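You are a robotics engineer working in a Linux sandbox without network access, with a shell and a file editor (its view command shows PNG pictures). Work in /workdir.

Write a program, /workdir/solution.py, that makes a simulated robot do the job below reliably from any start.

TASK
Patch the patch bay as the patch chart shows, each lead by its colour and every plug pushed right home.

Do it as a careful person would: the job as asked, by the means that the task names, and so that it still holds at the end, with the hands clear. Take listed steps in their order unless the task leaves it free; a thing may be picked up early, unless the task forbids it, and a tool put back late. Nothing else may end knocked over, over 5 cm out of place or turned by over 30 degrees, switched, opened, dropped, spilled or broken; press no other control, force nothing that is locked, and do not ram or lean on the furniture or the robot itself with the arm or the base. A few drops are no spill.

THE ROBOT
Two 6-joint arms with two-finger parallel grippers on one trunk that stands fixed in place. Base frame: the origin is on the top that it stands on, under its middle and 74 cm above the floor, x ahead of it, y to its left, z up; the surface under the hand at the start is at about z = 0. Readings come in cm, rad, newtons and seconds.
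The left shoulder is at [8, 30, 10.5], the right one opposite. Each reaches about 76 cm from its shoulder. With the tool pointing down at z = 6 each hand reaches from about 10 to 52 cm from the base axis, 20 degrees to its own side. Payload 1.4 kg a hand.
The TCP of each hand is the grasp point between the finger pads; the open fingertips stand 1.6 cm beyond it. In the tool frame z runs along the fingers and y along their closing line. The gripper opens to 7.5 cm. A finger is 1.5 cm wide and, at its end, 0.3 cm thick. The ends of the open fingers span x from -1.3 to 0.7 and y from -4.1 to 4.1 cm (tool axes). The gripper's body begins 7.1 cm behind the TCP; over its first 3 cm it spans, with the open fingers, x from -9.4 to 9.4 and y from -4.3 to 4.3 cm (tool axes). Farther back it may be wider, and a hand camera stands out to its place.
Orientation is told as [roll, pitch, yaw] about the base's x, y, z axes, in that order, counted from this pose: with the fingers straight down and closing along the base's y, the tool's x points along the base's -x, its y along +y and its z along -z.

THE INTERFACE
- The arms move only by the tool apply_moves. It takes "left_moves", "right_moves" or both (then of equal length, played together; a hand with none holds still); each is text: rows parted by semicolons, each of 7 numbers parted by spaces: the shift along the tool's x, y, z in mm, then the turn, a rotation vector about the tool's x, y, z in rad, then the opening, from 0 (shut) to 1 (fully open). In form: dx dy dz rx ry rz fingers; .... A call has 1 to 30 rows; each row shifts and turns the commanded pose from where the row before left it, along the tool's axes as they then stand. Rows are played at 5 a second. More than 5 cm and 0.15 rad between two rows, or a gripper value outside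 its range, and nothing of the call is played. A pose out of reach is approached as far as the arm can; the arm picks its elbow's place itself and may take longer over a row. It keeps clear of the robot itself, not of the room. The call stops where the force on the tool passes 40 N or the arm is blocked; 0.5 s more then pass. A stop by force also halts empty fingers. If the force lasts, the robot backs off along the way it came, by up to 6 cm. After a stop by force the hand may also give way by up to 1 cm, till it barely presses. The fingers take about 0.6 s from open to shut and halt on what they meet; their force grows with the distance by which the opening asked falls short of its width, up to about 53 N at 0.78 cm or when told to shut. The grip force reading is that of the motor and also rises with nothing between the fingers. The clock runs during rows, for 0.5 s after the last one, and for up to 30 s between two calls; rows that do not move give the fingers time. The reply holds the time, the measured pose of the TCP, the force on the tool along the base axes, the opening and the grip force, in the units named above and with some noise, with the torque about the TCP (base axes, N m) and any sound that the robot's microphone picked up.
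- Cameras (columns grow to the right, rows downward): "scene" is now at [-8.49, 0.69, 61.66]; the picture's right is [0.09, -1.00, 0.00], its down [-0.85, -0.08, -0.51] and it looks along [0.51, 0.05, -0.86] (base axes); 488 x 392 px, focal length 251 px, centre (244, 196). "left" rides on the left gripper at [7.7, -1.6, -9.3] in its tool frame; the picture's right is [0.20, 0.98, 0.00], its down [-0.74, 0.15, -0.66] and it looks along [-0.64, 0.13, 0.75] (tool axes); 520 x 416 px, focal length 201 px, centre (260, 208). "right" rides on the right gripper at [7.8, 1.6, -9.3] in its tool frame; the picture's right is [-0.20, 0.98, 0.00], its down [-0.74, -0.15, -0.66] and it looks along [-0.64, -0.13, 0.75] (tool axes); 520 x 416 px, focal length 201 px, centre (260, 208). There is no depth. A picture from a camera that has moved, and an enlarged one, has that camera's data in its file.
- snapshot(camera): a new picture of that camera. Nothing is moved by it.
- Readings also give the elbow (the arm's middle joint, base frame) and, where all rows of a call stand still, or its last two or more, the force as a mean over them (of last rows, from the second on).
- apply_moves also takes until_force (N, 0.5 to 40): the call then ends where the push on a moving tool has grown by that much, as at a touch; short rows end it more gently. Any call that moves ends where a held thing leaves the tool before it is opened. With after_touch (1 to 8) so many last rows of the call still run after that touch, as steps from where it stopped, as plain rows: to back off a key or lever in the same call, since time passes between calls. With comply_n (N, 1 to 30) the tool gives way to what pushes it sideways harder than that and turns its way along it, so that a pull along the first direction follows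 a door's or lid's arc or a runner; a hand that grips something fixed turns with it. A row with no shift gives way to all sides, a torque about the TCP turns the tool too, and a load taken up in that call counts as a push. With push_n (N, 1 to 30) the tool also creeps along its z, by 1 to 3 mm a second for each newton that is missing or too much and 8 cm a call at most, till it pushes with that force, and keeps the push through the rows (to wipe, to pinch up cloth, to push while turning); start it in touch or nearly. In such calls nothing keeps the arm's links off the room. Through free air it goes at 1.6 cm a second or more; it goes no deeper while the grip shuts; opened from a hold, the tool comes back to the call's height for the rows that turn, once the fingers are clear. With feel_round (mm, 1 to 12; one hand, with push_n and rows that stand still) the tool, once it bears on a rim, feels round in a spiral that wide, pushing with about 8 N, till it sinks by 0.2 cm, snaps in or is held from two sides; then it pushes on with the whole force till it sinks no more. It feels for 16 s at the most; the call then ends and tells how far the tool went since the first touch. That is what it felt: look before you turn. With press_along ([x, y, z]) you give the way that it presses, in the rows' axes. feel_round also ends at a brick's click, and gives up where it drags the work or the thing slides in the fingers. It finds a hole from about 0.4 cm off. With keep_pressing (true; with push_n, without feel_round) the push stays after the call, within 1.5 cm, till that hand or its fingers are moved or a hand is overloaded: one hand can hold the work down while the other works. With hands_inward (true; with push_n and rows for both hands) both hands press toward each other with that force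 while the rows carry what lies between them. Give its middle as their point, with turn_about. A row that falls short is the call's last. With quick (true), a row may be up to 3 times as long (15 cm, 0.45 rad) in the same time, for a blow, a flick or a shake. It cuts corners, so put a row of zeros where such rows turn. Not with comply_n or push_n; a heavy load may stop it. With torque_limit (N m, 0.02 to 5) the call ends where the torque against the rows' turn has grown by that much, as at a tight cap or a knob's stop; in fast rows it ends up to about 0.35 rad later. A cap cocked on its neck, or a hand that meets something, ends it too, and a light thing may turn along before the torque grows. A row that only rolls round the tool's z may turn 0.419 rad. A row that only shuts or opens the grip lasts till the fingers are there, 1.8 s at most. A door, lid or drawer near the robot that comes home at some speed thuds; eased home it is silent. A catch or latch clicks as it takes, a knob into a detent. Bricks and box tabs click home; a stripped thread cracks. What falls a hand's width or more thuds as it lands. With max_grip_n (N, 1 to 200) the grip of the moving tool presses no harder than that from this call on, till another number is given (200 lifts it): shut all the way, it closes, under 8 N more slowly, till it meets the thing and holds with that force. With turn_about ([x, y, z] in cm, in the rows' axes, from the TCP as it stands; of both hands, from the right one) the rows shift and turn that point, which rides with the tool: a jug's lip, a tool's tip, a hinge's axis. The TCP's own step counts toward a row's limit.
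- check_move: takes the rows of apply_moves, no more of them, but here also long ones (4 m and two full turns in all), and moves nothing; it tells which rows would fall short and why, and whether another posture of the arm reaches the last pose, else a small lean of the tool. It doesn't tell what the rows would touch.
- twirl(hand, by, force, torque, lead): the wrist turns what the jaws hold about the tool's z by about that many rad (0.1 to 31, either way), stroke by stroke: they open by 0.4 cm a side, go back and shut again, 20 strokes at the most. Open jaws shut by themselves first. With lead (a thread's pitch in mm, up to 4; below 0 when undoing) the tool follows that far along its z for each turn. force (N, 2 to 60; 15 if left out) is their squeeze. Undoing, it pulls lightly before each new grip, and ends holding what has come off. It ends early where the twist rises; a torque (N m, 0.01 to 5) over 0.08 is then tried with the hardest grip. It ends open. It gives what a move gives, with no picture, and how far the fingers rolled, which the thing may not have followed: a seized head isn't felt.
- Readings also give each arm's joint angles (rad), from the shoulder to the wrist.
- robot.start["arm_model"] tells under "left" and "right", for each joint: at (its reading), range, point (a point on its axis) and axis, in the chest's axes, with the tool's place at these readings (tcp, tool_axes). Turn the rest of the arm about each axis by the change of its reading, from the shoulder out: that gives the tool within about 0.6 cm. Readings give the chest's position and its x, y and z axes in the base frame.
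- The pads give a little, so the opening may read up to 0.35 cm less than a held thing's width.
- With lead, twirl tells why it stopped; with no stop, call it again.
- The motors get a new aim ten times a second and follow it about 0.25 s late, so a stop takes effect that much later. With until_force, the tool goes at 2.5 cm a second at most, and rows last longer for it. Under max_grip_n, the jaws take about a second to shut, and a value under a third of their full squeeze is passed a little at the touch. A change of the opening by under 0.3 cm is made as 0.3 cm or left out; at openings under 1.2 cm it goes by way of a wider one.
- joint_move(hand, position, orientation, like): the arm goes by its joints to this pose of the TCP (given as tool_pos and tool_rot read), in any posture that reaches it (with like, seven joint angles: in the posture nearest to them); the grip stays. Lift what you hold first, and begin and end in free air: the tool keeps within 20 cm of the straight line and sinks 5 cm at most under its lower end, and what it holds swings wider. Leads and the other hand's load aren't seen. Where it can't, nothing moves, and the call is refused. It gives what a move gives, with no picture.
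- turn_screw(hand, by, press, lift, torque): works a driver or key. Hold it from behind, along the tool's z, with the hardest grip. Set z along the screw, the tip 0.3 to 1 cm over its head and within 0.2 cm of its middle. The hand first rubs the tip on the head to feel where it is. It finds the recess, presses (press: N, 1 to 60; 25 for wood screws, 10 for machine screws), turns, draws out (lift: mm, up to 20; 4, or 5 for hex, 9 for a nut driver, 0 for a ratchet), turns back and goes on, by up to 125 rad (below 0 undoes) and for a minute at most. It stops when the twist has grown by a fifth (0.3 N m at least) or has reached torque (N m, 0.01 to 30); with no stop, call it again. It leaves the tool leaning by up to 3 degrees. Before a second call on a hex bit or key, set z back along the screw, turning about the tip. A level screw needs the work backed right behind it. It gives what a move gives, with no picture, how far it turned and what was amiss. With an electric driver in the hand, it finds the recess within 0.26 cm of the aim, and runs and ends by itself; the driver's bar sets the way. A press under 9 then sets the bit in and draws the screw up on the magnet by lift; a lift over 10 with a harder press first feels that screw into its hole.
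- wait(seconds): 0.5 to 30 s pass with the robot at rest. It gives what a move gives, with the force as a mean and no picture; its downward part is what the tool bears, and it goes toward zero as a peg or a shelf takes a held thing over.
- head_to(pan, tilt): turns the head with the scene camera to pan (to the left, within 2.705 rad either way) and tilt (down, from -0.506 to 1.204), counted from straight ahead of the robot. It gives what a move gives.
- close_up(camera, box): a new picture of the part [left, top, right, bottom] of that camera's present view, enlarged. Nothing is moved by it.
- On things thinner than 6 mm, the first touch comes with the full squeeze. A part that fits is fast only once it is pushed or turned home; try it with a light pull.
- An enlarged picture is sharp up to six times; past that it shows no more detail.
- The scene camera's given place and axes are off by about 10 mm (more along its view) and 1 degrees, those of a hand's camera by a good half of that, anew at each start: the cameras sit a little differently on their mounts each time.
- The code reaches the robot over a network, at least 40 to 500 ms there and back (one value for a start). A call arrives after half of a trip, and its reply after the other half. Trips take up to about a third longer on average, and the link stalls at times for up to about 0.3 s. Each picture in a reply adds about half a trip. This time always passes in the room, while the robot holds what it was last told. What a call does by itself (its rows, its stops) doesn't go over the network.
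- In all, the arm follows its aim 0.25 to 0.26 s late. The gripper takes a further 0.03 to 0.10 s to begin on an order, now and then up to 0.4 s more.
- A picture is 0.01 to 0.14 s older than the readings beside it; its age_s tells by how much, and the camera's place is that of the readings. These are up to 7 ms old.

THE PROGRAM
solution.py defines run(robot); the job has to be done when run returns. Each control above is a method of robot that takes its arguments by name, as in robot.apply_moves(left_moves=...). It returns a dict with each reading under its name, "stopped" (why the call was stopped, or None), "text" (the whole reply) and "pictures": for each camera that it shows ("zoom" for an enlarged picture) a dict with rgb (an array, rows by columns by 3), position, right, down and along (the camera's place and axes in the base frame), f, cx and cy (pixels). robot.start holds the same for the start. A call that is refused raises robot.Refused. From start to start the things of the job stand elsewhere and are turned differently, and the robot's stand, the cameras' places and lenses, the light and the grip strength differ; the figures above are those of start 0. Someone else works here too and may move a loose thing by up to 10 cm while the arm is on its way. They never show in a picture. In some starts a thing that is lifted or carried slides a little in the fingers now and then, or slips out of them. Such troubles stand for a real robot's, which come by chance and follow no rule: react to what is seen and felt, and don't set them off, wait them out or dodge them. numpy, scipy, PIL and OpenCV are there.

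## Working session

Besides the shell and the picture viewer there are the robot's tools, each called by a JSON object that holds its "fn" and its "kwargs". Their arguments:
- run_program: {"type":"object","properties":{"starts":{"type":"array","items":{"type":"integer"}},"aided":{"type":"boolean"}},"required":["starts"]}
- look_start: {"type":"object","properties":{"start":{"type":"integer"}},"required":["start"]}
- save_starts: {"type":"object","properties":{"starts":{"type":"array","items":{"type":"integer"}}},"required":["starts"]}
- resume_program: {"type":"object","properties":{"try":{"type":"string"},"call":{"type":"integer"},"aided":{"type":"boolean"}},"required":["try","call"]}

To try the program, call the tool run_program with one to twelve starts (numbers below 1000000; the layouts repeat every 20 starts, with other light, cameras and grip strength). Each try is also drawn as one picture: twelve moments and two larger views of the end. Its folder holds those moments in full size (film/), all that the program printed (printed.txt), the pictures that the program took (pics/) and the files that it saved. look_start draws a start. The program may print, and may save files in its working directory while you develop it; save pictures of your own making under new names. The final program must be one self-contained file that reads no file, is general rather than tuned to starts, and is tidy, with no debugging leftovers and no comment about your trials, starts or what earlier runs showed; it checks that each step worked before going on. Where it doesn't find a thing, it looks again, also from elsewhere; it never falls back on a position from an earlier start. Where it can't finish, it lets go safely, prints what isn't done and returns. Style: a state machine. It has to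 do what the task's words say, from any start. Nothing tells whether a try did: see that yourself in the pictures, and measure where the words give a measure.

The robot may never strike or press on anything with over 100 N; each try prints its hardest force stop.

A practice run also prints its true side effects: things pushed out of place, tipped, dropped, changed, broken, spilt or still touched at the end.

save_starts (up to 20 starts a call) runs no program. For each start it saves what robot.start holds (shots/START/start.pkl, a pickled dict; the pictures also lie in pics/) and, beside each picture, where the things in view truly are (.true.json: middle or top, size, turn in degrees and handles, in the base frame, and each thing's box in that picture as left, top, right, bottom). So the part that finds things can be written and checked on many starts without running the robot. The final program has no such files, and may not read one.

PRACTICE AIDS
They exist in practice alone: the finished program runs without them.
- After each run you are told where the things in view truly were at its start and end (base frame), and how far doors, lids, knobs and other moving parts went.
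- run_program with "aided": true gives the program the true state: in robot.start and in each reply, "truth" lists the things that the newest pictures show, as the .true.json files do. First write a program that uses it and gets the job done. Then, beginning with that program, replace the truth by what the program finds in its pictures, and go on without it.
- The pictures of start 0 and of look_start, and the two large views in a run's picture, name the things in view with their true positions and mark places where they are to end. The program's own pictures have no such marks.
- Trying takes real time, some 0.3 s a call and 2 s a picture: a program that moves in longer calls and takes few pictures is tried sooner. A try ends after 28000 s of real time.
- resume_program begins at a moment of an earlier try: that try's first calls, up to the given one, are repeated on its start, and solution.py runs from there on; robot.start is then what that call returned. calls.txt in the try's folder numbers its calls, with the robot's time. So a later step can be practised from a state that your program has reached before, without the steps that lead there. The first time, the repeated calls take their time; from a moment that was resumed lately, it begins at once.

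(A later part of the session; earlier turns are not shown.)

```bash
cd /workdir && cat src/a_head.py src/b_view.py src/f_arm.py
```

```text
"""Patches a patch bay as its chart shows.

One hand picks a lying plug by its pin and stands it up; the other takes it by the barrel, finds the
jack with its own camera and rocks the plug in under a firm push until it snaps home.
Lengths are in cm, in the robot's base frame unless a name says otherwise.
"""
import copy
import enum
import functools
import itertools
from collections import Counter, namedtuple

import cv2
import numpy as np
from scipy.optimize import least_squares
from scipy.spatial.transform import Rotation

UP = np.array([0.0, 0.0, 1.0])

# A plug: a pin, then a barrel. It is told by the barrel's middle and the direction of the pin.
PIN_LENGTH, PIN_RADIUS = 3.0, 0.32
BARREL_HALF, BARREL_RADIUS = 1.6, 0.7
TIP = BARREL_HALF + PIN_LENGTH
# Their profiles, as (place along the axis, radius).
BARREL = [(-BARREL_HALF, 0.54), (0.18 - BARREL_HALF, BARREL_RADIUS), (BARREL_HALF - 0.02, BARREL_RADIUS)]
PIN = [(BARREL_HALF, PIN_RADIUS), (TIP - 0.14, PIN_RADIUS), (TIP, 0.2)]
Plug = namedtuple('Plug', 'centre axis score')

# The bay, in its own axes: x to the back, y to the left, z up, from the middle of the panel.
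PANEL_Z = 5.8
BAY_HALF = np.array([6.7, 13.8])
JACKS = np.array([[[x, 10.0 - 4.0 * column, 0.0] for column in range(6)] for x in (2.5, -2.5)])
Pose = namedtuple('Pose', 'p R')


def unit(v):
    v = np.asarray(v, float)
    return v / np.linalg.norm(v, axis=-1, keepdims=True)


def turn(rotvec):
    return Rotation.from_rotvec(rotvec).as_matrix()


def rotvec(matrix):
    return Rotation.from_matrix(matrix).as_rotvec()


def turn_onto(a, b):
    """The smallest rotation that takes the unit vector a to b."""
    w = np.cross(a, b)
    return turn(w * np.arctan2(np.linalg.norm(w), a @ b) / max(np.linalg.norm(w), 1e-9))


def heading(degrees):
    a = np.radians(degrees)
    return np.stack([np.cos(a), np.sin(a), 0 * a], -1)


def bearing(v):
    return float(np.degrees(np.arctan2(v[1], v[0])))


def about_z(degrees):
    return turn(np.radians(degrees) * UP)


def flat_distance(a, b):
    return float(np.hypot(a[0] - b[0], a[1] - b[1]))


def ramp(x, low, high):
    return np.clip((x - low) / (high - low), 0, 1)


# ---------------------------------------------------------------- pictures

# Colours as (log R/G, log B/G), counted from neutral grey.
HUES = {'red': (1.2, -0.19), 'blue': (-0.41, 0.61), 'yellow': (0.19, -1.54), 'green': (-0.76, -0.65)}
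WOOD = np.array([0.11, -0.22])
COLOURS = (*HUES, 'white')


def log_colours(rgb, blur=0.8):
    return np.log(cv2.GaussianBlur(np.asarray(rgb, np.float32), (0, 0), blur) + 6)


def chroma(logs):
    return logs[..., [0, 2]] - logs[..., [1]]


def sample(image, uv):
    """Values of an image at pixel positions; those of its border beyond it."""
    points = np.asarray(uv, np.float32).reshape(-1, 2)
    count = len(points)
    points = np.resize(points, (-(-count // 512), 512, 2))
    values = cv2.remap(image, points, None, cv2.INTER_LINEAR, borderMode=cv2.BORDER_REPLICATE)
    return values.reshape(-1, *image.shape[2:])[:count].reshape(*np.shape(uv)[:-1], *image.shape[2:])


class View:
    """A picture and its camera."""

    def __init__(self, picture, tone=0.0):
        self.rgb = np.asarray(picture['rgb'], np.float32)
        self.eye = np.array(picture['position'], float)
        self.axes = np.array([picture['right'], picture['down'], picture['along']], float)
        self.f = picture['f']
        self.middle = np.array([picture['cx'], picture['cy']]) - 0.5
        self.size = np.array(self.rgb.shape[1::-1])
        self.logs = (log_colours(self.rgb) - tone).astype(np.float32)
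        self.grey = self.logs.mean(axis=2)

    def move(self, shift, rotation=np.eye(3), about=None):
        """Corrects the camera's pose."""
        about = self.eye if about is None else about
        self.eye = about + rotation @ (self.eye - about) + shift
        self.axes = self.axes @ rotation.T
        return self

    def within(self, pose):
        """The same view, told in the axes of a pose."""
        return copy.copy(self).move(-pose.p).move(0, pose.R.T, np.zeros(3))

    def placed(self, pose):
        """A view that is told in a pose's axes, in the base frame."""
        return copy.copy(self).move(pose.p, pose.R, np.zeros(3))

    def project(self, points):
        d = (points - self.eye) @ self.axes.T
        return self.middle + self.f * d[..., :2] / np.maximum(d[..., 2:], 0.1)

    def shows(self, points, margin=0):
        uv = self.project(points)
        return np.all((uv >= margin) & (uv <= self.size - 1 - margin), axis=-1)

    def rays(self, uv):
        xy = (np.asarray(uv, float) - self.middle) / self.f
        return unit(xy @ self.axes[:2] + self.axes[2])

    def on_plane(self, uv, point, normal=UP):
        rays = self.rays(uv)
        return self.eye + rays * ((point - self.eye) @ normal / (rays @ normal))[..., None]

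    def likeness(self, colour, upright=False):
        """How much each pixel looks like a lead of that colour, from 0 to 1."""
        c = chroma(self.logs)
        if colour == 'white' and upright:
            # The side of an upright plug is lit from the table and takes on its hue.
            return (ramp(np.linalg.norm(c - 0.7 * WOOD, axis=2), 0.3, 0.2) * ramp(self.grey, -1.25, -0.8)).astype(np.float32)
        if colour == 'white':
            # Shade is lit from the table, and makes both the wood and a white thing warmer.
            towards_grey = 1 - c @ WOOD / (WOOD @ WOOD) + 0.5 * np.clip(-self.grey, 0, 1.2)
            like = ramp(towards_grey, 0.3, 0.65) * ramp(np.linalg.norm(c, axis=2), 0.36, 0.24)
            around = cv2.blur(self.grey, (int(self.f / 5) + 1,) * 2)
            lit = np.maximum(ramp(self.grey, -1.15, -0.8), ramp(self.grey - around, -0.1, 0.15) * ramp(self.grey, -1.5, -1.1))
            return (like * lit).astype(np.float32)
        hue = np.array(HUES[colour])
        along = c @ hue / (hue @ hue)
        across = np.abs(c @ [-hue[1], hue[0]]) / (hue @ hue)
        low = 0.4 if colour == 'yellow' else 0.3
        return (ramp(along, low, low + 0.22) * ramp(across / np.maximum(along, 0.1), 0.5, 0.3)).astype(np.float32)


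def white_balance(picture):
    """The log colour of a grey as bright as the table, from a picture that shows the table."""
    view = View(picture)
    spots = np.mgrid[12:42:0.5, -36:36:0.5, 0:1].reshape(3, -1).T
    logs = sample(view.logs, view.project(spots[view.shows(spots)]))
    logs = logs[(np.linalg.norm(chroma(logs) - [0.2, -0.4], axis=1) < 0.22) & (logs[:, 1] > np.median(logs[:, 1]) - 0.3)]
    red, blue = np.median(chroma(logs), axis=0) - WOOD
    return np.median(logs[:, 1]) + np.array([red, 0, blue])


# ---------------------------------------------------------------- the arms

FINGERS_DOWN = np.diag([-1.0, 1.0, -1.0])
SHOULDER, SHOULDER_OFFSET = np.array([6.0, 30.0, 10.5]), 2.0
UPPER_ARM, FOREARM, FOREARM_BEND, WRIST = 26.4, np.hypot(24.5, 6.0), np.arctan2(6.0, 24.5), 7.4
TCP_FROM_WRIST = np.array([4.395, 0.0, 16.63])
LOWEST = np.array([-2.583, -1.536, 0.035, -1.536, 0.035, -2.059])
HIGHEST = np.array([3.019, 2.059, 3.054, 1.536, 3.107, 2.059])
SLACK = np.array([4.5, 13, 10, 8, 8, 8]) / 1000        # how far friction keeps a joint behind its aim, rad
STIFFNESS = np.array([80, 80, 80, 10, 10, 10])         # N m / rad
STROKE, FINGER_END = 7.5, 1.6


class Setback(Exception):
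    """A step didn't work."""


def tool_axes(yaw, pitch):
    """Fingers that point along a bearing, `pitch` degrees up from straight down."""
    return about_z(yaw) @ turn([0, -np.radians(pitch), 0]) @ FINGERS_DOWN


def shifted(pose, shift):
    return Pose(pose.p + shift, pose.R)


def placed(plug, pose):
    """A plug that is told in a pose's axes, in the base frame."""
    return Plug(pose.p + pose.R @ plug.centre, pose.R @ plug.axis, plug.score)


def within(plug, pose):
    return Plug((plug.centre - pose.p) @ pose.R, plug.axis @ pose.R, plug.score)


def between(a, b, share):
    return Pose(a.p + share * (b.p - a.p), a.R @ turn(share * rotvec(a.R.T @ b.R)))


def steps(a, b, length, angle):
    """Poses from a, which is left out, to b, no farther apart than given."""
    count = int(np.ceil(max(np.linalg.norm(b.p - a.p) / length, np.linalg.norm(rotvec(a.R.T @ b.R)) / angle, 1)))
    return [between(a, b, k / count) for k in range(1, count + 1)]


def joints_for(side, pose):
    """Joint angles for a pose of the left (1) or right (-1) tool; those of the stretched arm if it is too far."""
    x, z = pose.R[:, 0], pose.R[:, 2]
    wrist = pose.p - pose.R @ TCP_FROM_WRIST - SHOULDER * [1, side, 1]
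    azimuth = np.arctan2(wrist[1], wrist[0])
    out = np.array([np.cos(azimuth), np.sin(azimuth), 0])
    dip = np.arctan2(-z[2], z @ out)
    r, h = wrist @ out - SHOULDER_OFFSET - WRIST * np.cos(dip), wrist[2] + WRIST * np.sin(dip)
    span = np.hypot(r, h)
    rise = np.arctan2(h, r) + np.arccos(min((span ** 2 + UPPER_ARM ** 2 - FOREARM ** 2) / (2 * span * UPPER_ARM), 1))
    fore = FOREARM_BEND - np.arctan2(h - UPPER_ARM * np.sin(rise), r - UPPER_ARM * np.cos(rise))
    under = -np.sin(dip) * out - np.cos(dip) * UP
    roll = np.arctan2(-pose.R[:, 1] @ under, x @ under)
    swing = np.arcsin(np.clip(z[1] * out[0] - z[0] * out[1], -1, 1))
    return np.array([-side * azimuth, np.pi / 2 - rise, fore + rise, dip - fore, np.pi / 2 + side * swing, -side * roll])


def leeway(q):
    """How far the joints stay from their ends and the elbow from being stretched, in rad."""
    return min((q - LOWEST).min(), (HIGHEST - q).min(), q[2] - FOREARM_BEND - 0.3)


def links(side, q):
    """The elbow, the wrist and the tool's pose at these joint angles."""
    out = np.array([np.cos(q[0]), -side * np.sin(q[0]), 0])

    def ray(rise):
        return np.cos(rise) * out + np.sin(rise) * UP

    fore = q[1] + q[2] - np.pi / 2
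    dip, swing, roll = fore + q[3], side * (q[4] - np.pi / 2), -side * q[5]
    elbow = SHOULDER * [1, side, 1] + SHOULDER_OFFSET * out + UPPER_ARM * ray(np.pi / 2 - q[1])
    wrist = elbow + FOREARM * ray(FOREARM_BEND - fore) + WRIST * ray(-dip)
    z = np.cos(swing) * ray(-dip) + np.sin(swing) * np.array([-out[1], out[0], 0])
    under = ray(-dip - np.pi / 2)
    x = np.cos(roll) * under + np.sin(roll) * np.cross(z, under)
    axes = np.column_stack([x, np.cross(z, x), z])
    return elbow, wrist, Pose(wrist + axes @ TCP_FROM_WRIST, axes)


def pose_at(side, q):
    return links(side, np.clip(q, LOWEST + 0.005, HIGHEST - 0.005))[2]


def eased(side, pose):
    """The pose, leaned toward or away from the shoulder as little as it takes to be within reach."""
    level = unit(np.cross(UP, pose.p - SHOULDER * [1, side, 1]))
    leaned = (Pose(pose.p, turn(np.radians(a) * level) @ pose.R) for a in sorted(range(-45, 46, 3), key=abs))
    return next((other for other in leaned if leeway(joints_for(side, other)) > 0.04), pose)


class Link:
    """The robot and its latest readings."""

    def __init__(self, robot):
        self.robot, self.readings = robot, robot.start

    def move(self, **arguments):
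        self.readings = self.robot.apply_moves(**arguments)
        return self.readings

    def picture(self, camera, box=None):
        if box is None:
            return self.robot.snapshot(camera=camera)['pictures'][camera]
        return self.robot.close_up(camera=camera, box=box)['pictures']['zoom']


def zoom_box(view, pixels, margin):
    """A box of the picture's shape that holds these pixels, or as many of them as the picture does."""
    low = np.clip(np.min(pixels, axis=0) - margin, 0, view.size)
    high = np.clip(np.max(pixels, axis=0) + margin, 0, view.size)
    half = view.size / 2 * np.clip(np.max((high - low) / view.size), 1 / 6, 1)
    middle = np.clip((low + high) / 2, half, view.size - half)
    return [int(x) for x in (*(middle - half), *(middle + half))]


class Arm:
    """One arm with its camera. Aims lead the wanted poses by the joints' friction and give."""

    def __init__(self, link, hand):
        self.link, self.hand, self.side = link, hand, 1 if hand == 'left' else -1
        self.aim, self.opening = self.pose, 1.0
        picture = link.readings['pictures'][hand]
        self.tone = white_balance(picture)
        self.lens = View(picture).within(self.pose)
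        self.mount = np.zeros(3)
        self.heard = ''

    @property
    def pose(self):
        position, angles = (self.link.readings[f'{self.hand}_tool_{key}'] for key in ('pos', 'rot'))
        return Pose(np.array(position), Rotation.from_euler('xyz', angles).as_matrix() @ FINGERS_DOWN)

    @property
    def gap(self):
        return self.link.readings[f'{self.hand}_finger_gap']

    def look(self, points=None, margin=0.0):
        """A view in the tool's axes; enlarged around these points of it, with a margin in cm, if any."""
        box = None
        if points is not None:
            points = np.atleast_2d(points) - self.mount
            scale = self.lens.f / np.linalg.norm(points[0] - self.lens.eye)
            box = zoom_box(self.lens, self.lens.project(points), margin * scale)
        view = View(self.link.picture(self.hand, box), self.tone)
        view.eye, view.axes = self.lens.eye + self.mount, self.lens.axes
        return view

    def rows(self, aims):
        """The text that takes the commanded pose through these aims."""
        rows = ([*10 * (b.p - a.p) @ a.R, *rotvec(a.R.T @ b.R), self.opening] for a, b in zip([self.aim, *aims], aims))
        return {f'{self.hand}_moves': ';'.join(' '.join(f'{x:.5f}' for x in row) for row in rows)}

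    def reaches(self, poses):
        """Whether the robot lets the tool go through these poses."""
        some = poses[::-1][::-(-len(poses) // 30)][::-1]
        return 'every row is in reach' in self.link.robot.check_move(**self.rows(some))['text']

    def play(self, aims, free=True):
        """Sends the arm through these aims, one a row. Unless the way should be free, a stop by force just ends it."""
        aims = [aim for a, b in zip([self.aim, *aims], aims) for aim in steps(a, b, 4.8, 0.145)]
        self.heard = ''
        for first in range(0, len(aims), 30):
            reply = self.link.move(**self.rows(aims[first:first + 30]))
            self.aim = aims[first:first + 30][-1]
            self.heard += reply['text']
            note_move(self, reply)  #DBG
            if reply['stopped'] or 'out of reach' in reply['text']:
                self.aim = self.pose
                if not free and 'force' in (reply['stopped'] or ''):
                    return
                raise Setback(f"the {self.hand} arm didn't get there: {reply['stopped'] or 'out of reach'}")

    def follow(self, poses, free=True, push=None):
        """Takes the tool through these poses. `push` is a force for it to bear on what it meets."""
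        q = joints_for(self.side, self.pose)
        path = np.array([q] + [joints_for(self.side, pose) for pose in poses])
        aims = []
        for k in range(1, len(path)):
            lead = SLACK * np.tanh((path[min(k + 2, len(path) - 1)] - path[max(k - 3, 0)]) / 0.002)
            if push is not None:
                lead = self.give(path[k], push)
            aims.append(pose_at(self.side, path[k] + lead))
        self.play(aims + aims[-1:], free)
        if free:
            q = joints_for(self.side, self.pose)
            lag = np.clip(joints_for(self.side, self.aim) - q, -1.3 * SLACK, 1.3 * SLACK)
            self.aim = links(self.side, q + lag)[2]

    def give(self, q, force):
        """How far each joint gives way under a force at the TCP."""
        here = links(self.side, q)[2].p
        levers = np.array([links(self.side, q + step)[2].p - here for step in 1e-5 * np.eye(6)]) / 1e-3
        return levers @ force / STIFFNESS

    def glide(self, pose, step=1.5, free=True):
        """A straight move at `step` cm a row."""
        self.follow(steps(self.pose, pose, step, 0.06 * step), free=free)

    def swing_to(self, pose):
        """Goes to a pose in any posture that reaches it."""
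        angles = Rotation.from_matrix(pose.R @ FINGERS_DOWN).as_euler('xyz')
        self.link.readings = self.link.robot.joint_move(hand=self.hand, position=list(pose.p), orientation=list(angles))
        self.aim = self.pose

    def relax(self):
        """Takes off any push."""
        self.play(steps(self.aim, self.pose, 2.0, 0.08), free=False)

    def grip(self, gap):
        self.opening = min(gap / STROKE, 1.0)
        self.play([self.aim] * 2, free=False)
```

```bash
cd /workdir && cat src/g_plan.py; cat t.py src/x_debug.py
```

```text
# ---------------------------------------------------------------- planning

PIN_GAP, BARREL_GAP, TIGHT_GAP, LOOKING_GAP, LETTING_GAP = 2.2, 2.8, 2.0, 3.5, 2.5
PIN_GRIP = TIP - 0.45                  # where along a plug the TCP stands to take its pin
HOLD = np.array([0.2, 0.0, 0.7])       # the barrel's middle in the hand that plugs it in
HOLD_ANGLE = 30                        # between that hand's fingers and the plug, in degrees
CABLE = 32.0                           # how far a plug has to go to draw all of its lead along
HELD = Plug(HOLD, np.array([np.sin(np.radians(HOLD_ANGLE)), 0, np.cos(np.radians(HOLD_ANGLE))]), 1.0)
BOARD_HALF = 19.5                      # half the width of the chart's board
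TETHER = 21.0                          # how far a plug can be taken from its lead's other one
# Balls that the robot keeps its hands out of: the arms' feet and the mast.
TRUNK = np.array([(2.9, y, 3.7, 9.8) for y in (30, -30)] + [(0, 0, z, 4.5) for z in range(4, 45, 4)])
Grasp = namedtuple('Grasp', 'cost side pose gap')
Meeting = namedtuple('Meeting', 'give yaw')


@functools.lru_cache(maxsize=None)
def finger_balls(gap):
    """Balls (x, y, z, radius) that fill the two fingers, in the tool's axes."""
    balls = []
    for depth in (0.2, 1.0, 2.0, 3.2, 4.5, 6.0, 7.5):
        radius = min(0.15 + 0.12 * depth, 1.0)
        for x in np.linspace(radius - 0.5 - 0.87 * depth, 0.7 - radius, 2 + int(0.6 * depth)):
            balls += [(x, y * (gap / 2 + radius), FINGER_END - depth, radius) for y in (-1, 1)]
    return np.array(balls)


@functools.lru_cache(maxsize=None)
def body_balls(side):
    """The same for the gripper's rail, its motor and its camera."""
    rail = [(x, y, -8.4, 1.3) for x in (-8.1, -5, -2, 1) for y in (-4.3, -1.5, 1.5, 4.3)]
    return np.array(rail + [(-4.4, 0, -12.5, 4.0), (5, -side, -11.5, 1.2), (8.6, -1.7 * side, -10.3, 2.4)])


def plug_balls(plug):
    places = [(TIP - 0.3, PIN_RADIUS), (3.0, PIN_RADIUS), (2.0, PIN_RADIUS)]
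    places += [(along, BARREL_RADIUS) for along in (1.0, 0.0, -1.0)]
    return np.array([(*(plug.centre + along * plug.axis), radius) for along, radius in places])


def moved_balls(balls, pose):
    return np.column_stack([pose.p + balls[:, :3] @ pose.R.T, balls[:, 3]])


def lowest(balls):
    return (balls[:, 2] - balls[:, 3]).min()


def apart(balls, others):
    return (np.linalg.norm(balls[:, None, :3] - others[:, :3], axis=-1) - balls[:, 3:] - others[:, 3]).min()


class Room:
    """What the hands have to keep clear of."""

    def __init__(self):
        self.bay = self.board = Pose(np.array([200.0, 0, 0]), np.eye(3))
        self.edges = []        # of the table, where the walls are
        self.seated = {}       # colour by jack, as (row, column)
        self.loose = []        # (colour, plug)

    def mouth(self, jack):
        return self.bay.p + self.bay.R @ JACKS[jack]

    def from_bay(self, points):
        beyond = np.abs((points - self.bay.p) @ self.bay.R)[..., :2] - BAY_HALF
        beyond = np.concatenate([beyond, points[..., 2:] - PANEL_Z - 0.1], axis=-1)
        return np.linalg.norm(np.maximum(beyond, 0), axis=-1) + np.minimum(beyond.max(axis=-1), 0)

    def catch(self, plug):
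        """Where a lead that runs straight back from this plug meets the bay, and how far it is under it."""
        line = plug.centre * [1, 1, 0] - np.arange(2, 17.5, 0.5)[:, None] * heading(bearing(plug.axis))
        distances = self.from_bay(line + UP)
        return line[np.argmax(distances <= max(distances.min(), 0))], 0.5 * np.sum(distances < 0.5)

    def space(self, balls):
        """The least distance of these balls from the bay, its plugs, the chart's board and the walls."""
        points = balls[:, :3]
        distances = [self.from_bay(points)] + [np.sign(a) * (a + b * points[:, 0] - points[:, 1]) for a, b in self.edges]
        behind, along, _ = ((points - self.board.p) @ self.board.R).T
        distances.append(np.maximum(-behind, np.abs(along) - BOARD_HALF))
        for jack in self.seated:
            away = points - self.mouth(jack)
            away[:, 2] -= np.clip(away[:, 2], 0, 3.2)
            distances.append(np.linalg.norm(away, axis=1) - BARREL_RADIUS)
        return (np.min(distances, axis=0) - balls[:, 3]).min()

    def clearance(self, side, pose, gap, held=None, floor=-9.0):
        """How near the arm comes to anything; fingers and a held plug may go down to `floor`."""
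        elbow, wrist, _ = links(side, joints_for(side, pose))
        ends = finger_balls(round(gap, 1))
        ends = moved_balls(ends if held is None else np.vstack([ends, plug_balls(held)]), pose)
        body = np.vstack([moved_balls(body_balls(side), pose), [(*elbow, 6.0), (*wrist, 4.5)]])
        shoulder = SHOULDER * [1, side, 1]
        upper_arm = np.linspace(shoulder + SHOULDER_OFFSET * unit((wrist - shoulder) * [1, 1, 0]), elbow, 12)
        robot = np.vstack([np.column_stack([upper_arm, np.full(12, 4.0)]), TRUNK])
        return min(apart(moved_balls(np.array([(7.8, -2.1 * side, -11.2, 2.3), (-3.0, 0, -5.3, 7.4)]), pose), robot),
                   self.space(ends), lowest(ends) - floor, self.space(body) - 0.4, lowest(body) - 2.0)

    def others(self, plug):
        """The loose plugs but that one."""
        return [other for _, other in self.loose if np.linalg.norm(other.centre - plug.centre) > 1.2]

    def crowding(self, pose, gap, others):
        """How near the fingers come to other plugs."""
        return min((apart(moved_balls(finger_balls(round(gap, 1)), pose), plug_balls(other)) for other in others), default=np.inf)


def sweep(side, a, b):
    """Poses along the line from a to b that turn the tool the way its joints can go."""
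    qa, qb = joints_for(side, a), joints_for(side, b)
    count = int(np.ceil(max(np.abs(qb - qa).max() / 0.11, np.linalg.norm(b.p - a.p) / 3.0,
                            np.linalg.norm(rotvec(a.R.T @ b.R)) / 0.11, 1)))
    poses = []
    for share in np.arange(1, count) / count:
        arc = links(side, qa + share * (qb - qa))[2]
        line = eased(side, Pose(a.p + share * (b.p - a.p), arc.R))
        poses.append(line if leeway(joints_for(side, line)) > 0 else arc)
    return poses + [b]


def routes(room, side, start, goal, gap, held=None):
    """Ways to a pose that go up, across and down: the clear ones from the lowest up, then the nearly clear ones."""
    def clearance(pose):
        return room.clearance(side, pose, gap, held, floor=1.0)

    wanted, tight = min(1.5, clearance(start) - 0.2, clearance(goal) - 0.2), []
    for level in (0, 7, 9, 11, 13, 15.5, 18, 21, 25):
        if 0 < level < min(start.p[2], goal.p[2]):
            continue
        up, down = (eased(side, shifted(pose, UP * (level - pose.p[2]))) if level > pose.p[2] else pose
                    for pose in (start, goal))
        across = sweep(side, up, down)
        poses = sweep(side, start, up) * (up is not start) + across + sweep(side, down, goal) * (down is not goal)
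        least = min(clearance(pose) for pose in poses)
        if least >= wanted and clearance(across[len(across) // 2]) >= min(1.5, wanted + 1):
            yield poses
        else:
            tight.append((0.02 * level - least, poses))
    yield from (poses for _, poses in sorted(tight, key=lambda way: way[0]))


def parked(side):
    """Where an arm is out of the scene camera's way. Its elbow then stands out behind, so it mustn't swing."""
    return Pose(np.array([26.0, 30.0 * side, 32.0]), tool_axes(0, 65))


def ready(side):
    """Where an arm goes into and out of its parked pose."""
    return Pose(np.array([29.0, 28.0 * side, 20.0]), tool_axes(0, 20))


def across_plug(plug, along, ahead, pitch, roll):
    """The tool's pose with the fingertips just past a lying plug's axis, `along` cm from the barrel's middle.

    The camera is on the pin's side if `ahead` is 1, and on the cable's side if it is -1.
    """
    x = ahead * plug.axis
    z = unit(x * x[2] - UP)
    axes = turn(np.radians(roll) * x) @ np.column_stack([x, np.cross(z, x), z]) @ turn([0, -np.radians(pitch), 0])
    pose = Pose(plug.centre + along * plug.axis - 0.9 * axes[:, 2], axes)
    floor = PANEL_Z * (plug.centre[2] > PANEL_Z)
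    return shifted(pose, UP * max(floor - 0.1 - lowest(moved_balls(finger_balls(0.6), pose)), 0))


def best_grasp(room, plug, sides, by_pin, least=0.2):
    """The best way to take a lying plug by its pin, or else by its barrel; None if there is none."""
    if by_pin:
        ways = itertools.product([PIN_GAP], [PIN_GRIP], [1], (0, 6, -6, -12), (0, 10, -10, 20, -20))
    else:
        ways = itertools.product((BARREL_GAP, TIGHT_GAP), [0.3], (1, -1), range(-30, 31, 15), (0, 17, -17))
    others, found = room.others(plug), []
    for gap, *way in ways:
        pose = across_plug(plug, *way)
        above = shifted(pose, -2.5 * pose.R[:, 2])
        for side in sides:
            free = min(leeway(joints_for(side, pose)), leeway(joints_for(side, above)))
            if free < 0.04:
                continue
            # The fingertips touch the panel to take a plug from it, and may graze the wall to get in behind a barrel.
            low = shifted(pose, UP * 1.2 * (plug.centre[2] > PANEL_Z))
            clear = min(room.clearance(side, low, gap), room.clearance(side, above, gap) + 0.4, room.crowding(pose, gap, others) + 0.5)
            if not by_pin and room.from_bay(pose.p) < 3:
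                clear += 0.8
            if clear > least:
                cost = (0.03 * (abs(way[2]) + abs(way[3])) + 0.4 * (gap == TIGHT_GAP) - 4 * min(free, 0.25)
                        - 1.5 * min(clear, 1.6) + 0.02 * flat_distance(pose.p, SHOULDER * [1, side, 1]))
                found.append(Grasp(cost, side, pose, gap))
    return min(found, key=lambda grasp: grasp.cost, default=None)


def way_out(room, side, start, held, catch):
    """Poses that draw a lead out from where it is caught under the bay, as low and as far as the arm can."""
    plug, best = placed(held, start), (-np.inf, [start])
    for swing, rise in itertools.product(range(-75, 76, 15), (0, 0.25, 0.5, 0.8)):
        way = heading(bearing(plug.axis) + swing)
        outward = room.from_bay(catch + 5 * way + UP) - room.from_bay(catch + UP)
        if outward < 1.5:
            continue
        path, end = [start], catch + plug.centre[2] * UP + CABLE * unit(way + rise * UP)
        for pose in steps(start, shifted(start, end - plug.centre), 1.8, 1):
            wanted = bearing((pose.p - catch) @ about_z(bearing(plug.axis)))
            axes = about_z(np.clip(wanted, -6 * len(path), 6 * len(path))) @ start.R
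            pose = eased(side, Pose(pose.p, axes))
            if (pose.R[:, 2] @ axes[:, 2] < 0.9 or leeway(joints_for(side, pose)) < 0.04 or not 6 < pose.p[0] < 46
                    or abs(pose.p[1]) > max(30, abs(start.p[1])) or room.clearance(side, pose, 1.3, held) < min(0.4 * len(path), 1.5)):
                break
            path.append(pose)
        merit = np.linalg.norm(path[-1].p - catch) - 0.03 * abs(swing) - 5 * rise + 0.8 * outward
        best = max(best, (merit, path), key=lambda item: item[0])
    return best[1]


def resting_pose(room, side, pose, held, pickers, anchor, reach):
    """Where a hand can lay its plug down so that one of the pickers can take its pin; None if nowhere."""
    now = placed(held, pose)
    others = room.others(now)
    spots = np.mgrid[16:42:2.0, -36:37:2.0, 0.7:1].reshape(3, -1).T
    costs = 0.1 * np.linalg.norm(spots - now.centre, axis=1) + np.maximum(7 - room.from_bay(spots), 0)
    costs += np.maximum(21 - np.hypot(spots[:, 0] - SHOULDER[0], np.abs(spots[:, 1]) - SHOULDER[1]), 0)
    for other in others:
        costs += np.maximum(6 - np.linalg.norm(spots - other.centre - other.axis, axis=1), 0)
    costs += 0.8 * np.maximum(np.linalg.norm((spots - anchor)[:, :2], axis=1) - reach, 0)
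    turns = sorted(range(-170, 180, 20), key=abs)
    ways = sorted((cost + 0.008 * abs(a), k, a) for k, cost in enumerate(costs) if cost < costs.min() + 6 for a in turns)
    slope = np.degrees(np.arctan2(held.axis[2], abs(held.axis[0]))) * np.sign(held.axis[0])
    for _, k, angle in ways[:3000]:
        lying = Plug(spots[k], heading(bearing(now.axis) + angle), 1.0)
        pick = across_plug(lying, PIN_GRIP, 1, 0, 0)
        if not any(leeway(joints_for(s, pick)) > 0.2 and room.clearance(s, pick, PIN_GAP) > 3 for s in pickers):
            continue
        for pitch in sorted(range(-30, 31, 10), key=lambda a: abs(a + slope))[:3]:
            axes = tool_axes(bearing(-np.sign(held.axis[0]) * lying.axis), pitch)
            lay = Pose(lying.centre - axes @ held.centre, axes)
            lay = shifted(lay, UP * (0.25 - lowest(moved_balls(np.vstack([finger_balls(1.3), plug_balls(held)]), lay))))
            if (min(leeway(joints_for(side, shifted(lay, UP * z))) for z in (0, 2.5)) > 0.06
                    and room.clearance(side, lay, BARREL_GAP, held) > 1 and room.crowding(lay, BARREL_GAP, others) > 0.5):
                return lay
    return None


def barrel_hold(plug, yaw, angle=HOLD_ANGLE):
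    """The pose in which a hand that comes along a bearing holds an upright plug for plugging it in."""
    level = unit(heading(yaw) - plug.axis * (heading(yaw) @ plug.axis))
    cos, sin = np.cos(np.radians(angle)), np.sin(np.radians(angle))
    x, z = sin * plug.axis - cos * level, cos * plug.axis + sin * level
    axes = np.column_stack([x, np.cross(z, x), z])
    return Pose(plug.centre - axes @ HOLD, axes)


def stand_off(hold, distance):
    """A pose from which the open fingers come sideways onto an upright barrel."""
    return shifted(hold, distance * hold.R @ unit([0.77, 0, -0.64]))


def backed_off(pose):
    return shifted(pose, pose.R @ [1.0, 0, -7.0])


def meeting(room, side, held, mouth, tether):
    """Where a hand that holds a pin offers the plug, and along which bearing the other hand comes."""
    lean = np.degrees(np.arctan2(held.axis[2], held.axis[0]))
    ways = []
    for x, y, z, swing in itertools.product(range(16, 31, 2), range(-6, 7, 3), (12, 13.5, 15, 17, 19), (0, -12, 12)):
        place = np.array([x, y, z], float)
        cost = 0.3 * z + 0.06 * abs(x - 22) + 0.04 * abs(swing) + 0.08 * abs(y - mouth[1])
        if tether is not None:
            cost += 0.5 * max(np.linalg.norm(place - tether) - TETHER + 3, 0)
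        ways.append((cost, Meeting(Pose(place, tool_axes(swing - 90 * side, 75 - lean)), swing + 85 * side)))
    for _, way in sorted(ways, key=lambda item: item[0]):
        hold = barrel_hold(placed(held, way.give), way.yaw)
        poses = [(side, way.give), (side, backed_off(way.give)), (-side, hold), (-side, stand_off(hold, 5))]
        if all(leeway(joints_for(s, pose)) > 0.15 and room.clearance(s, pose, LOOKING_GAP) > 1.8 for s, pose in poses):
            return way
    raise Setback('there is no room to hand the plug over')


def over_jack(panel, jack, held, yaw, height):
    """The tool's pose that has the held plug square to the panel, its tip at a height over a jack."""
    level = unit(UP - held.axis * held.axis[2])
    across = heading(yaw) @ panel.R.T
    axes = (np.column_stack([-panel.R[:, 2], across, np.cross(across, panel.R[:, 2])])
            @ np.array([held.axis, level, np.cross(held.axis, level)]))
    return Pose(panel.p + panel.R @ (JACKS[jack] + height * UP) - axes @ (held.centre + TIP * held.axis), axes)


def plugging_way(room, arm, jack, held=HELD):
    """How well a hand reaches and sees a jack, and the bearing, counted on the bay, along which it does."""
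    mouth = room.mouth(jack)
    empty = np.array([room.mouth(other) for other in np.ndindex(2, 6) if other not in room.seated])

    def merit(yaw):
        home, over, high = (over_jack(room.bay, jack, held, yaw, height) for height in (-PIN_LENGTH, 0.7, 4.0))
        free = min(leeway(joints_for(arm.side, pose)) for pose in (home, high))
        view = arm.lens.placed(over)
        sight = np.linspace(mouth, view.eye, 12)[2:8]
        unhidden = min((flat_distance(point, room.mouth(other)) for point in sight for other in room.seated), default=2.0)
        return (10 * min(free, 0.35) - 10 * (free < 0.04) + 2 * min(room.clearance(arm.side, home, LETTING_GAP), 1.2)
                + 0.25 * min(view.shows(empty, 20).sum(), 7) + 1.5 * min(unhidden, 1.6) - 0.01 * abs(yaw + 15 * arm.side))

    return max((merit(yaw), yaw) for yaw in range(-55, 56, 5))


_survey=Patcher.survey
def _s(self):
    if len(self.room.seated)>=10 and not self.proud: return _survey(self)
    if sum(self.setbacks.values())>=7 or self.link.readings['clock']>1300: return State.DONE
    return _survey(self)
Patcher.survey=_s
print=lambda *a:None


import os, pickle
np.set_printoptions(precision=2, suppress=True, linewidth=250)
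_LOG = None
_N = [0]
def _fmt(x):
    if isinstance(x, (float, np.floating)): return '%.2f' % x
    if isinstance(x, (tuple, list)): return '(' + ' '.join(_fmt(y) for y in x) + ')'
    return str(x)
def note(*a):
    global _LOG
    if _LOG is None: _LOG = open('log.txt', 'w')
    _LOG.write(' '.join(_fmt(x) for x in a) + '\n'); _LOG.flush()
def note_move(arm, r):
    ex = [l[:160] for l in r['text'].split('\n') if not l.startswith(('clock', 'left_', 'right_', 'chest', 'head', 'left joints', 'right joints'))]
    note('  mv', '%.1f' % r['clock'], arm.hand[0], arm.pose.p, 'lag', arm.aim.p - arm.pose.p, 'F', np.round(r[arm.hand + '_force']).astype(int), 'gap', arm.gap, *ex)
def mark(view, tag, plugs=(), panel=None, mouth=None, points=(), whole=False, **extra):
    im = np.clip(view.rgb[:, :, ::-1] * 1.35, 0, 255).astype(np.uint8).copy(); col = (255, 255, 0)
    ip = lambda p: tuple(int(np.clip(round(x * 16), -1e6, 1e6)) for x in p)
    for p in plugs:
        for pr in (BARREL, PIN):
            c, _ = outline(view, pr, p.centre, p.axis); cv2.polylines(im, [np.round(c * 16).astype(np.int32)], True, col, 1, cv2.LINE_AA, 4)
    if panel is not None:
        for j in JACKS.reshape(-1, 3):
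            c = view.project(panel.p + (j + 0.33 * heading(np.arange(0, 360, 30))) @ panel.R.T)
            cv2.polylines(im, [np.round(np.clip(c, -9999, 9999) * 16).astype(np.int32)], True, (255, 0, 255), 1, cv2.LINE_AA, 4)
    for p in points: cv2.circle(im, ip(p), 40, col, 1, cv2.LINE_AA, 4)
    _N[0] += 1
    plain = lambda x: [plain(y) for y in x] if isinstance(x, (list, tuple)) else x
    pickle.dump(dict(rgb=view.rgb.astype(np.uint8), position=view.eye, right=view.axes[0], down=view.axes[1], along=view.axes[2], f=view.f, cx=view.middle[0] + 0.5, cy=view.middle[1] + 0.5,
                     tone=log_colours(view.rgb[:9, :9])[2, 2] - view.logs[2, 2], plugs=plain(plugs), panel=plain(panel), **{k: plain(v) for k, v in extra.items()}), open('m%03d_%s.pkl' % (_N[0], tag), 'wb'))
    cv2.imwrite('m%03d_%s.jpg' % (_N[0], tag), im, [cv2.IMWRITE_JPEG_QUALITY, 88]); note('  pic', _N[0], tag)
```

```bash
cd /workdir && cat src/h_eyes.py; cat sm.py
```

```text
# ---------------------------------------------------------------- looking

HEAD_TILT = 0.95
DOTS_Z, BOARD_LEAN = 13.5, 0.45                     # the height of the chart's lower dots, and its board's lean in rad
ALL_ROUND = heading(np.arange(0, 360, 7.5))
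FINGER_TIP = np.array([0.45, 0.12, FINGER_END])     # the corner that the camera sees, beyond half the gap


def level_pose(pose):
    return Pose(np.array([*pose.p[:2], PANEL_Z]), about_z(bearing(pose.R[:, 0])))


def fan(axis, about, degrees):
    return turn(np.radians(degrees)[:, None] * about) @ axis


class Head:
    """The scene camera, set level by the bay's panel."""

    def __init__(self, link, tilt):
        self.link = link
        link.robot.head_to(pan=0.0, tilt=tilt)
        picture = link.picture('scene')
        self.tone = white_balance(picture)
        self.lens = View(picture, self.tone)
        self.shift, self.rotation = np.zeros(3), np.eye(3)

    def look(self, points=None, margin=0, pixels=None):
        if points is not None:
            pixels = self.lens.project(points)
        box = None if pixels is None else zoom_box(self.lens, pixels, margin)
        return View(self.link.picture('scene', box), self.tone).move(self.shift, self.rotation)

    def look_at_bay(self, bay):
        corners = np.array([[x, y, 0] for x in (-9, 9) for y in (-16, 16)])
        return self.look(bay.p + corners @ bay.R.T)

    def find_bay(self, print_, patches, last=None):
        """The panel's pose and the view that shows it."""
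        for anew in (last is None, True):
            if anew:
                poses = [Pose(np.array([32, 0, PANEL_Z]), about_z(a)) for a in range(-45, 46, 3)]
                last = search_panel(self.look(), print_, poses, 16)[0]
            view = self.look_at_bay(last)
            poses = [Pose(last.p, about_z(a) @ last.R) for a in (-3, 0, 3)]
            panel, worth = locate_panel(view, print_, poses, 6, (2, 0.03), patches)
            note('scene bay', panel.p, round(bearing(panel.R[:, 0]), 1), round(worth, 1))  #DBG
            if worth > 6:
                return panel, view
        raise Setback("the bay isn't in view")

    def set_level(self, panel):
        self.rotation = turn_onto(panel.R[:, 2], UP)
        middle = self.lens.eye + self.rotation @ (panel.p - self.lens.eye)
        self.shift = UP * (PANEL_Z - middle[2])
        self.lens.move(self.shift, self.rotation)
        return level_pose(Pose(middle, self.rotation @ panel.R))

    def read_chart(self):
        """The chart, and the pose of its board, which leans back."""
        middle = chart_middle(self.lens)
        for half in (70, 95, 55):
            view = self.look(pixels=[middle + [15, 0]], margin=np.array([half, 1]))
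            found = read_chart(view)
            if found:
                dots = view.on_plane(found[1][1], DOTS_Z * UP)
                return found[0], Pose(dots.mean(axis=0), about_z(bearing(dots[0] - dots[-1]) - 90) @ turn([0, BOARD_LEAN, 0]))
        raise Setback("the chart can't be read")


def lying_plugs(view, room, colour, near=None, reach=np.inf):
    """Plugs of a colour that lie on the table or on the bay, in a view."""
    def hidden(points, height):
        """Whether the line of sight to these points passes through a plugged-in plug or the bay."""
        behind = np.zeros(len(points), bool)
        for z in np.arange(height + 0.5, 11.1, 1.0):
            on_way = points + (view.eye - points) * ((z - points[:, 2:]) / (view.eye[2] - points[:, 2:]))
            behind |= room.from_bay(on_way) < -1.0
            for jack, plugged in room.seated.items():
                if plugged == colour and z > PANEL_Z:
                    behind |= np.linalg.norm((on_way - room.mouth(jack))[:, :2], axis=1) < 1.4
        return behind

    found = []
    for height in (BARREL_RADIUS, PANEL_Z + BARREL_RADIUS):
        def allowed(points):
            off = room.from_bay(points * [1, 1, 0] + PANEL_Z * UP)
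            fits = (off > -0.05) & (points[:, 0] > 4) & (points[:, 0] < 54) if height < PANEL_Z else off < 0.01
            if near is not None:
                fits &= np.linalg.norm((points - near)[:, :2], axis=1) < reach
            return fits & ~hidden(points, height)

        anchor = np.array([*(room.bay.p if near is None else near)[:2], height])
        found += find_plugs(view, colour, anchor, UP, ALL_ROUND, allowed)
    return best_apart(found)


def best_apart(plugs):
    """The plugs by their score, without those that repeat a better one."""
    kept = []
    for plug in sorted(plugs, key=lambda plug: -plug.score):
        if all(flat_distance(plug.centre, other.centre) > 1.3 for other in kept):
            kept.append(plug)
    return kept


def calibrate(arm):
    """Finds where the hand's camera really sits, by where it shows the fingertips at two openings."""
    views, tips = [], []
    for gap in (STROKE, 2.5):
        arm.grip(gap)
        views.append(arm.look([FINGER_TIP * [1, 0, 1]], 5.0))
        tips.append([FINGER_TIP * [1, y, 1] + [0, y * arm.gap / 2, 0] for y in (-1, 1)])
    down = unit(views[0].project(FINGER_TIP - [0.5, 0, 1]) - views[0].project(FINGER_TIP))
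    seen = [(view, tip, pixel) for view, other, pair in zip(views, views[::-1], tips)
            for tip, pixel in zip(pair, finger_tips(view, other, down))]
    mark(views[1], 'fingers', points=[p for _, _, p in seen])  #DBG
    if len(seen) < 4:
        return False
    fit = least_squares(lambda x: np.concatenate([view.project(tip - x) - pixel for view, tip, pixel in seen]),
                        np.zeros(3), loss='soft_l1')
    note('mount', arm.hand, fit.x, fit.fun)  #DBG
    if np.abs(fit.fun).max() > 5 or np.linalg.norm(fit.x) > 2.5:
        return False
    arm.mount = arm.mount + fit.x
    return True


def rest_height(axes):
    """How high the barrel's middle is when a plug with that axis rests on its barrel or on its tip."""
    return np.maximum(BARREL_RADIUS + BARREL_HALF * np.abs(axes[..., 2]), PIN_RADIUS - TIP * axes[..., 2])


def match_lying(view, colour, guess, reach):
    """The pose of a plug near a guess in a close view. Its cable may hold its rear up."""
    floor = PANEL_Z * (guess.centre[2] > PANEL_Z)

    def unlikely(centres, axes):
        return 0.02 * (centres[:, 2] - floor - rest_height(axes)) ** 2 + 0.05 * np.abs(axes[:, 2]) + 0.2 * np.maximum(axes[:, 2], 0)

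    level = fan(heading(bearing(guess.axis)), UP, np.arange(-42, 43, 6))
    found = find_plugs(view, colour, guess.centre, UP, np.vstack([level, unit(level - 0.35 * UP), -level]),
                       lambda points: np.linalg.norm(points - guess.centre, axis=1) < reach, 0.15, 0.3)
    like, fits = view.likeness(colour), []
    for rough, slope, ahead, lift in itertools.product(found[:2], (0, 0.2, 0.5), (0, 0.5), (-0.3, 0.7)):
        axis = unit(heading(bearing(rough.axis)) - slope * UP)
        centre = view.on_plane(view.project(rough.centre + ahead * rough.axis), UP * (floor + rest_height(axis) + lift))
        if rough.score > 0.6 * found[0].score:
            fits.append(match_plug(view, like, Plug(centre, axis, 0.0), unlikely))
    best = max(fits, key=lambda plug: plug.score - 0.03 * flat_distance(plug.centre, guess.centre), default=None)
    note('lying', [round(p.score, 2) for p in fits], best and (best.centre, best.axis))  #DBG
    mark(view, 'lying', [best] if best else [], guess=guess, colour=colour)  #DBG
    if best is None or best.score < 0.4:
        return None
    return best._replace(centre=np.array([*best.centre[:2], floor + rest_height(best.axis)]))


def sight_lying(arm, colour, guess):
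    """A lying plug's pose from a hand's close look."""
    expected = within(guess, arm.pose)
    return match_lying(arm.look([expected.centre + 1.2 * expected.axis], 4.2).placed(arm.pose), colour, guess, 2.4)


def match_offered(view, colour, guess, reach):
    """The pose of an upright plug within `reach` of a guess, in a close view; None if none shows clearly."""
    def unlikely(centres, axes):
        return (0.04 * np.sum((centres - guess.centre) ** 2, axis=1) + 4 * (1 - axes @ guess.axis)) / reach ** 2

    like, sight = view.likeness(colour, upright=True), unit(guess.centre - view.eye)
    aside = unit(np.cross(sight, guess.axis))
    grid = np.mgrid[-reach:reach:0.15, -reach:reach:0.3, -12:13:6].reshape(3, -1).T
    centres, axes = guess.centre + grid[:, :2] @ [aside, np.cross(aside, sight)], fan(guess.axis, sight, grid[:, 2])
    logs = cv2.GaussianBlur(view.logs, (0, 0), 0.09 * view.f / np.linalg.norm(guess.centre - view.eye))
    worths = contour_worths(view, like, logs, centres, axes, 0.18) - unlikely(centres, axes)
    starts, fits = [], []
    for k in np.argsort(-worths):
        if len(starts) < 4 and all(np.linalg.norm(centres[k] - other.centre) > 0.7 for other in starts):
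            starts.append(Plug(centres[k], axes[k], 0.0))
    for start in starts:
        rough = match_plug(view, like, start, unlikely)
        fit = fit_plug(view, like, rough, (0.8, 0.03), (0.2, 0.12, 0.08))
        fits.append(fit._replace(score=0.7 * rough.score + 0.3 * fit.score))
    best = max(fits, key=lambda plug: plug.score)
    note('sight', [round(p.score, 2) for p in fits], best.centre - guess.centre, best.axis)  #DBG
    mark(view, 'offer', [best], guess=guess, colour=colour, reach=reach)  #DBG
    return best if best.score > 0.66 else None


def sight_offered(arm, colour, guess, reach):
    """The pose of the plug that the other hand holds up, from a hand's close look."""
    expected = within(guess, arm.pose)
    view = arm.look([expected.centre + 1.2 * expected.axis], reach + 3.0)
    return match_offered(view.placed(arm.pose), colour, guess, reach)


class Held:
    """The plug in the hand that plugs it in, in that tool's axes, as its camera shows it."""

    def __init__(self, arm, colour, plug):
        self.arm, self.colour, self.plug, self.views = arm, colour, plug, []
        self.seen = False      # whether the last look showed it

    @property
    def root(self):
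        return self.plug.centre + BARREL_HALF * self.plug.axis

    @property
    def tip(self):
        return self.plug.centre + TIP * self.plug.axis

    def follow(self, view):
        """Finds the barrel's front again, which may have moved in the fingers."""
        like = view.likeness(self.colour, upright=True)
        guesses = [self.plug._replace(centre=self.plug.centre + d * self.plug.axis) for d in (0, -0.5, 0.5, -1.0, 1.0)]
        fits = [fit_plug(view, like, guesses[0], (0.3, 0.03), (0.25, 0.12, 0.08), True)]
        if fits[0].score < 0.85:
            fits += [fit_plug(view, like, guess, (0.4, 0.08), held=True) for guess in guesses]
        fit = max(fits, key=lambda plug: plug.score)
        self.seen = fit.score > 0.45
        if not self.seen:
            mark(view, 'lost', [fit], guess=self.plug, colour=self.colour); note('follow lost', fit.score)  #DBG
            return
        shift = fit.centre + BARREL_HALF * fit.axis - self.root
        moved = np.linalg.norm(np.cross(shift, unit(self.root - view.eye))) > 0.08
        note('follow', round(fit.score, 2), shift, 'MOVED' * int(moved))  #DBG
        if moved:
            self.plug, self.views = fit, []

    def measure(self):
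        """Looks closely at the plug while its tip is in free air."""
        if not 0.9 < self.arm.gap < 1.6:
            raise Setback(f'the {self.colour} plug has left the fingers')
        view = self.arm.look([self.root + 0.9 * self.plug.axis], 2.6)
        self.follow(view)
        if not self.seen:
            return
        self.views.append(view)
        like = view.likeness(self.colour, upright=True)
        plug = fit_plug(view, like, self.plug, (0.5, 0.03), (0.12, 0.08), True)
        plug = aim_at_tip(self.views, plug, 0.11)
        plug = fit_plug(view, like, plug, (0.5, 0.003), (0.08,), True)
        self.plug = aim_at_tip(self.views, plug, 0.03)
        mark(view, 'held', [self.plug], colour=self.colour)  #DBG
        note('held', self.plug.centre, np.degrees([np.arctan2(*self.plug.axis[[0, 2]]), self.plug.axis[1]]), 'tip', self.tip, round(self.plug.score, 2))  #DBG


class Target:
    """A jack as the plugging hand's camera shows it.

    The hand is turned a few degrees from its readings; `skew` is that turn, found by the level panel.
    """

    def __init__(self, arm, room, print_, jack):
        self.arm, self.room, self.print_, self.jack = arm, room, print_, jack
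        self.panel, self.skew = room.bay, np.eye(3)

    @property
    def mouth(self):
        return self.panel.p + self.panel.R @ JACKS[self.jack]

    @property
    def hand(self):
        pose = self.arm.pose
        return Pose(pose.p, self.skew @ pose.R)

    def offset(self, point):
        """Where a point of the tool is, from the jack's mouth."""
        return self.hand.p + self.hand.R @ point - self.mouth

    def depth(self, plug):
        """How deep a held plug is in the jack, by where the camera's line to the barrel's rim passes over it."""
        eye = self.offset(self.arm.lens.eye + self.arm.mount)
        rim = self.offset(plug.centre + BARREL_HALF * plug.axis) + BARREL_RADIUS * heading(bearing(eye))
        return PIN_LENGTH - eye[2] + (eye[2] - rim[2]) * (np.hypot(*eye[:2]) - BARREL_RADIUS) / flat_distance(rim, eye)

    def pose(self, plug, yaw, height, aside=0.0):
        """The pose to ask of the arm for the plug's tip to stand at that height over the jack."""
        pose = over_jack(self.panel, self.jack, plug, yaw, height)
        return Pose(pose.p + aside, self.skew.T @ pose.R)

    def adopt(self, panel, hand):
        upright = turn_onto(panel.R[:, 2], UP)
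        self.skew = upright @ self.skew
        self.panel = Pose(hand.p + upright @ (panel.p - hand.p), upright @ panel.R)

    def search(self):
        """Finds the panel in the whole picture, though the bay may have been moved. Tells whether it did."""
        hand = self.hand
        view = self.arm.look().placed(hand)
        found = []
        for reach, yaws in ((3, (-4, 0, 4)), (13, range(-20, 21, 5))):
            turns = [turn(np.radians(angles)) for angles in itertools.product((-4, 0, 4), (-4, 0, 4), yaws)]
            poses = [Pose(hand.p + Q @ (self.panel.p - hand.p), Q @ self.panel.R) for Q in turns]
            found.append(locate_panel(view, self.print_, poses, reach, (1.0, 0.06)))
            best = max(found, key=lambda fit: fit[1])[0]
            found += [fit_panel(view, self.print_, JACK_PATCHES + LABEL_PATCHES, shifted(best, y * best.R[:, 1]), (1, 0.03))
                      for y in (-8, -4, 4, 8)]
            found.sort(key=lambda fit: -fit[1])
            panel, worth = found[0]
            rival = max([w for other, w in found if np.linalg.norm(other.p - panel.p) > 2], default=0)
            note('search', reach, round(worth, 1), round(rival, 1), panel.p - self.panel.p, np.degrees(rotvec(panel.R @ self.panel.R.T)))  #DBG
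            if worth > 4.5 and worth > rival + 0.8:
                mark(view, 'panel', panel=panel)  #DBG
                self.adopt(panel, hand)
                return True
        mark(view, 'nopanel', panel=panel)  #DBG
        return False

    def look(self, held=None):
        """A look at the jack and a plug at it. Tells whether the panel is about where it was thought to be."""
        hand = self.hand
        inward = self.panel.p + self.panel.R @ (JACKS[self.jack] * [0, 0.7, 0])
        spots = (np.array([self.mouth, inward]) - hand.p) @ hand.R
        close = self.arm.look([*spots, HOLD + HELD.axis], 3.0)
        if held is not None:
            held.follow(close)
        patches = JACK_PATCHES + LABEL_PATCHES
        fits = [fit_panel(close.placed(hand), self.print_, patches, self.panel, (0.5, 0.015))]
        if fits[0][1] < 4:
            fits.append(fit_panel(self.arm.look().placed(hand), self.print_, patches, self.panel, (0.5, 0.015)))
        panel, worth = max(fits, key=lambda fit: fit[1])
        shift = np.linalg.norm(panel.p + panel.R @ JACKS[self.jack] - self.mouth)
        found = worth > 1.4 and shift < 0.3 * worth
        if found:
            self.adopt(panel, hand)
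        mark(close.placed(self.hand), 'jack', [placed(held.plug, self.hand)] if held else [], self.panel, self.mouth, colour=held and held.colour)  #DBG
        note('jack', found, round(worth, 1), round(shift, 2), *(('tip', self.offset(held.tip), 'root', self.offset(held.root)) if held else ()), 'skew', np.degrees(rotvec(self.skew)))  #DBG
        return found


#!/usr/bin/env python3
"""one-line-per-pick summary of logs"""
import sys,glob,re
for d in sorted(glob.glob('/workdir/runs/%s_start*'%sys.argv[1])):
    try: L=open(d+'/log.txt').read().split('\n')
    except Exception: print(d,'no log'); continue
    print('##',d.split('/')[-1]); cur=''; pic=0; ok=0
    for l in L:
        w=l.split()
        if l.startswith('  pic'): pic=int(w[1])
        elif l.startswith('====='):
            if w[1]=='APPROACH':
                if cur: print(cur)
                cur=' t%.0f #%d %s%s%s'%(float(w[-1]),pic+1,w[2][0],w[3][1:],w[4][:-1])
            elif w[1] in('FREE','SHIFT','OFFER','TAKE','ENTER','PRESS','REGRIP','RESEAT','SEARCH'): cur+=' '+w[1][:2]+w[1][2]*(w[1][0]=='R')
        elif l.startswith('SETBACK'): cur+=' !!#%d '%pic+l[8:100]
        elif l.startswith('free'): cur+='(%s)'%w[-1]
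        elif l.startswith('press'): cur+=' %s%s:%s'%(w[1],'s'*('snap' in l),w[-1])
        elif l.startswith('released'): cur+=' OK '+w[1]; ok+=1
        elif l.startswith('jack') and cur.rstrip('.').endswith('EN'): cur+='.'
        elif l.startswith('NOTE'): cur+=' <'+l[5:]+'>'
    print(cur); print(' seated',ok)
```

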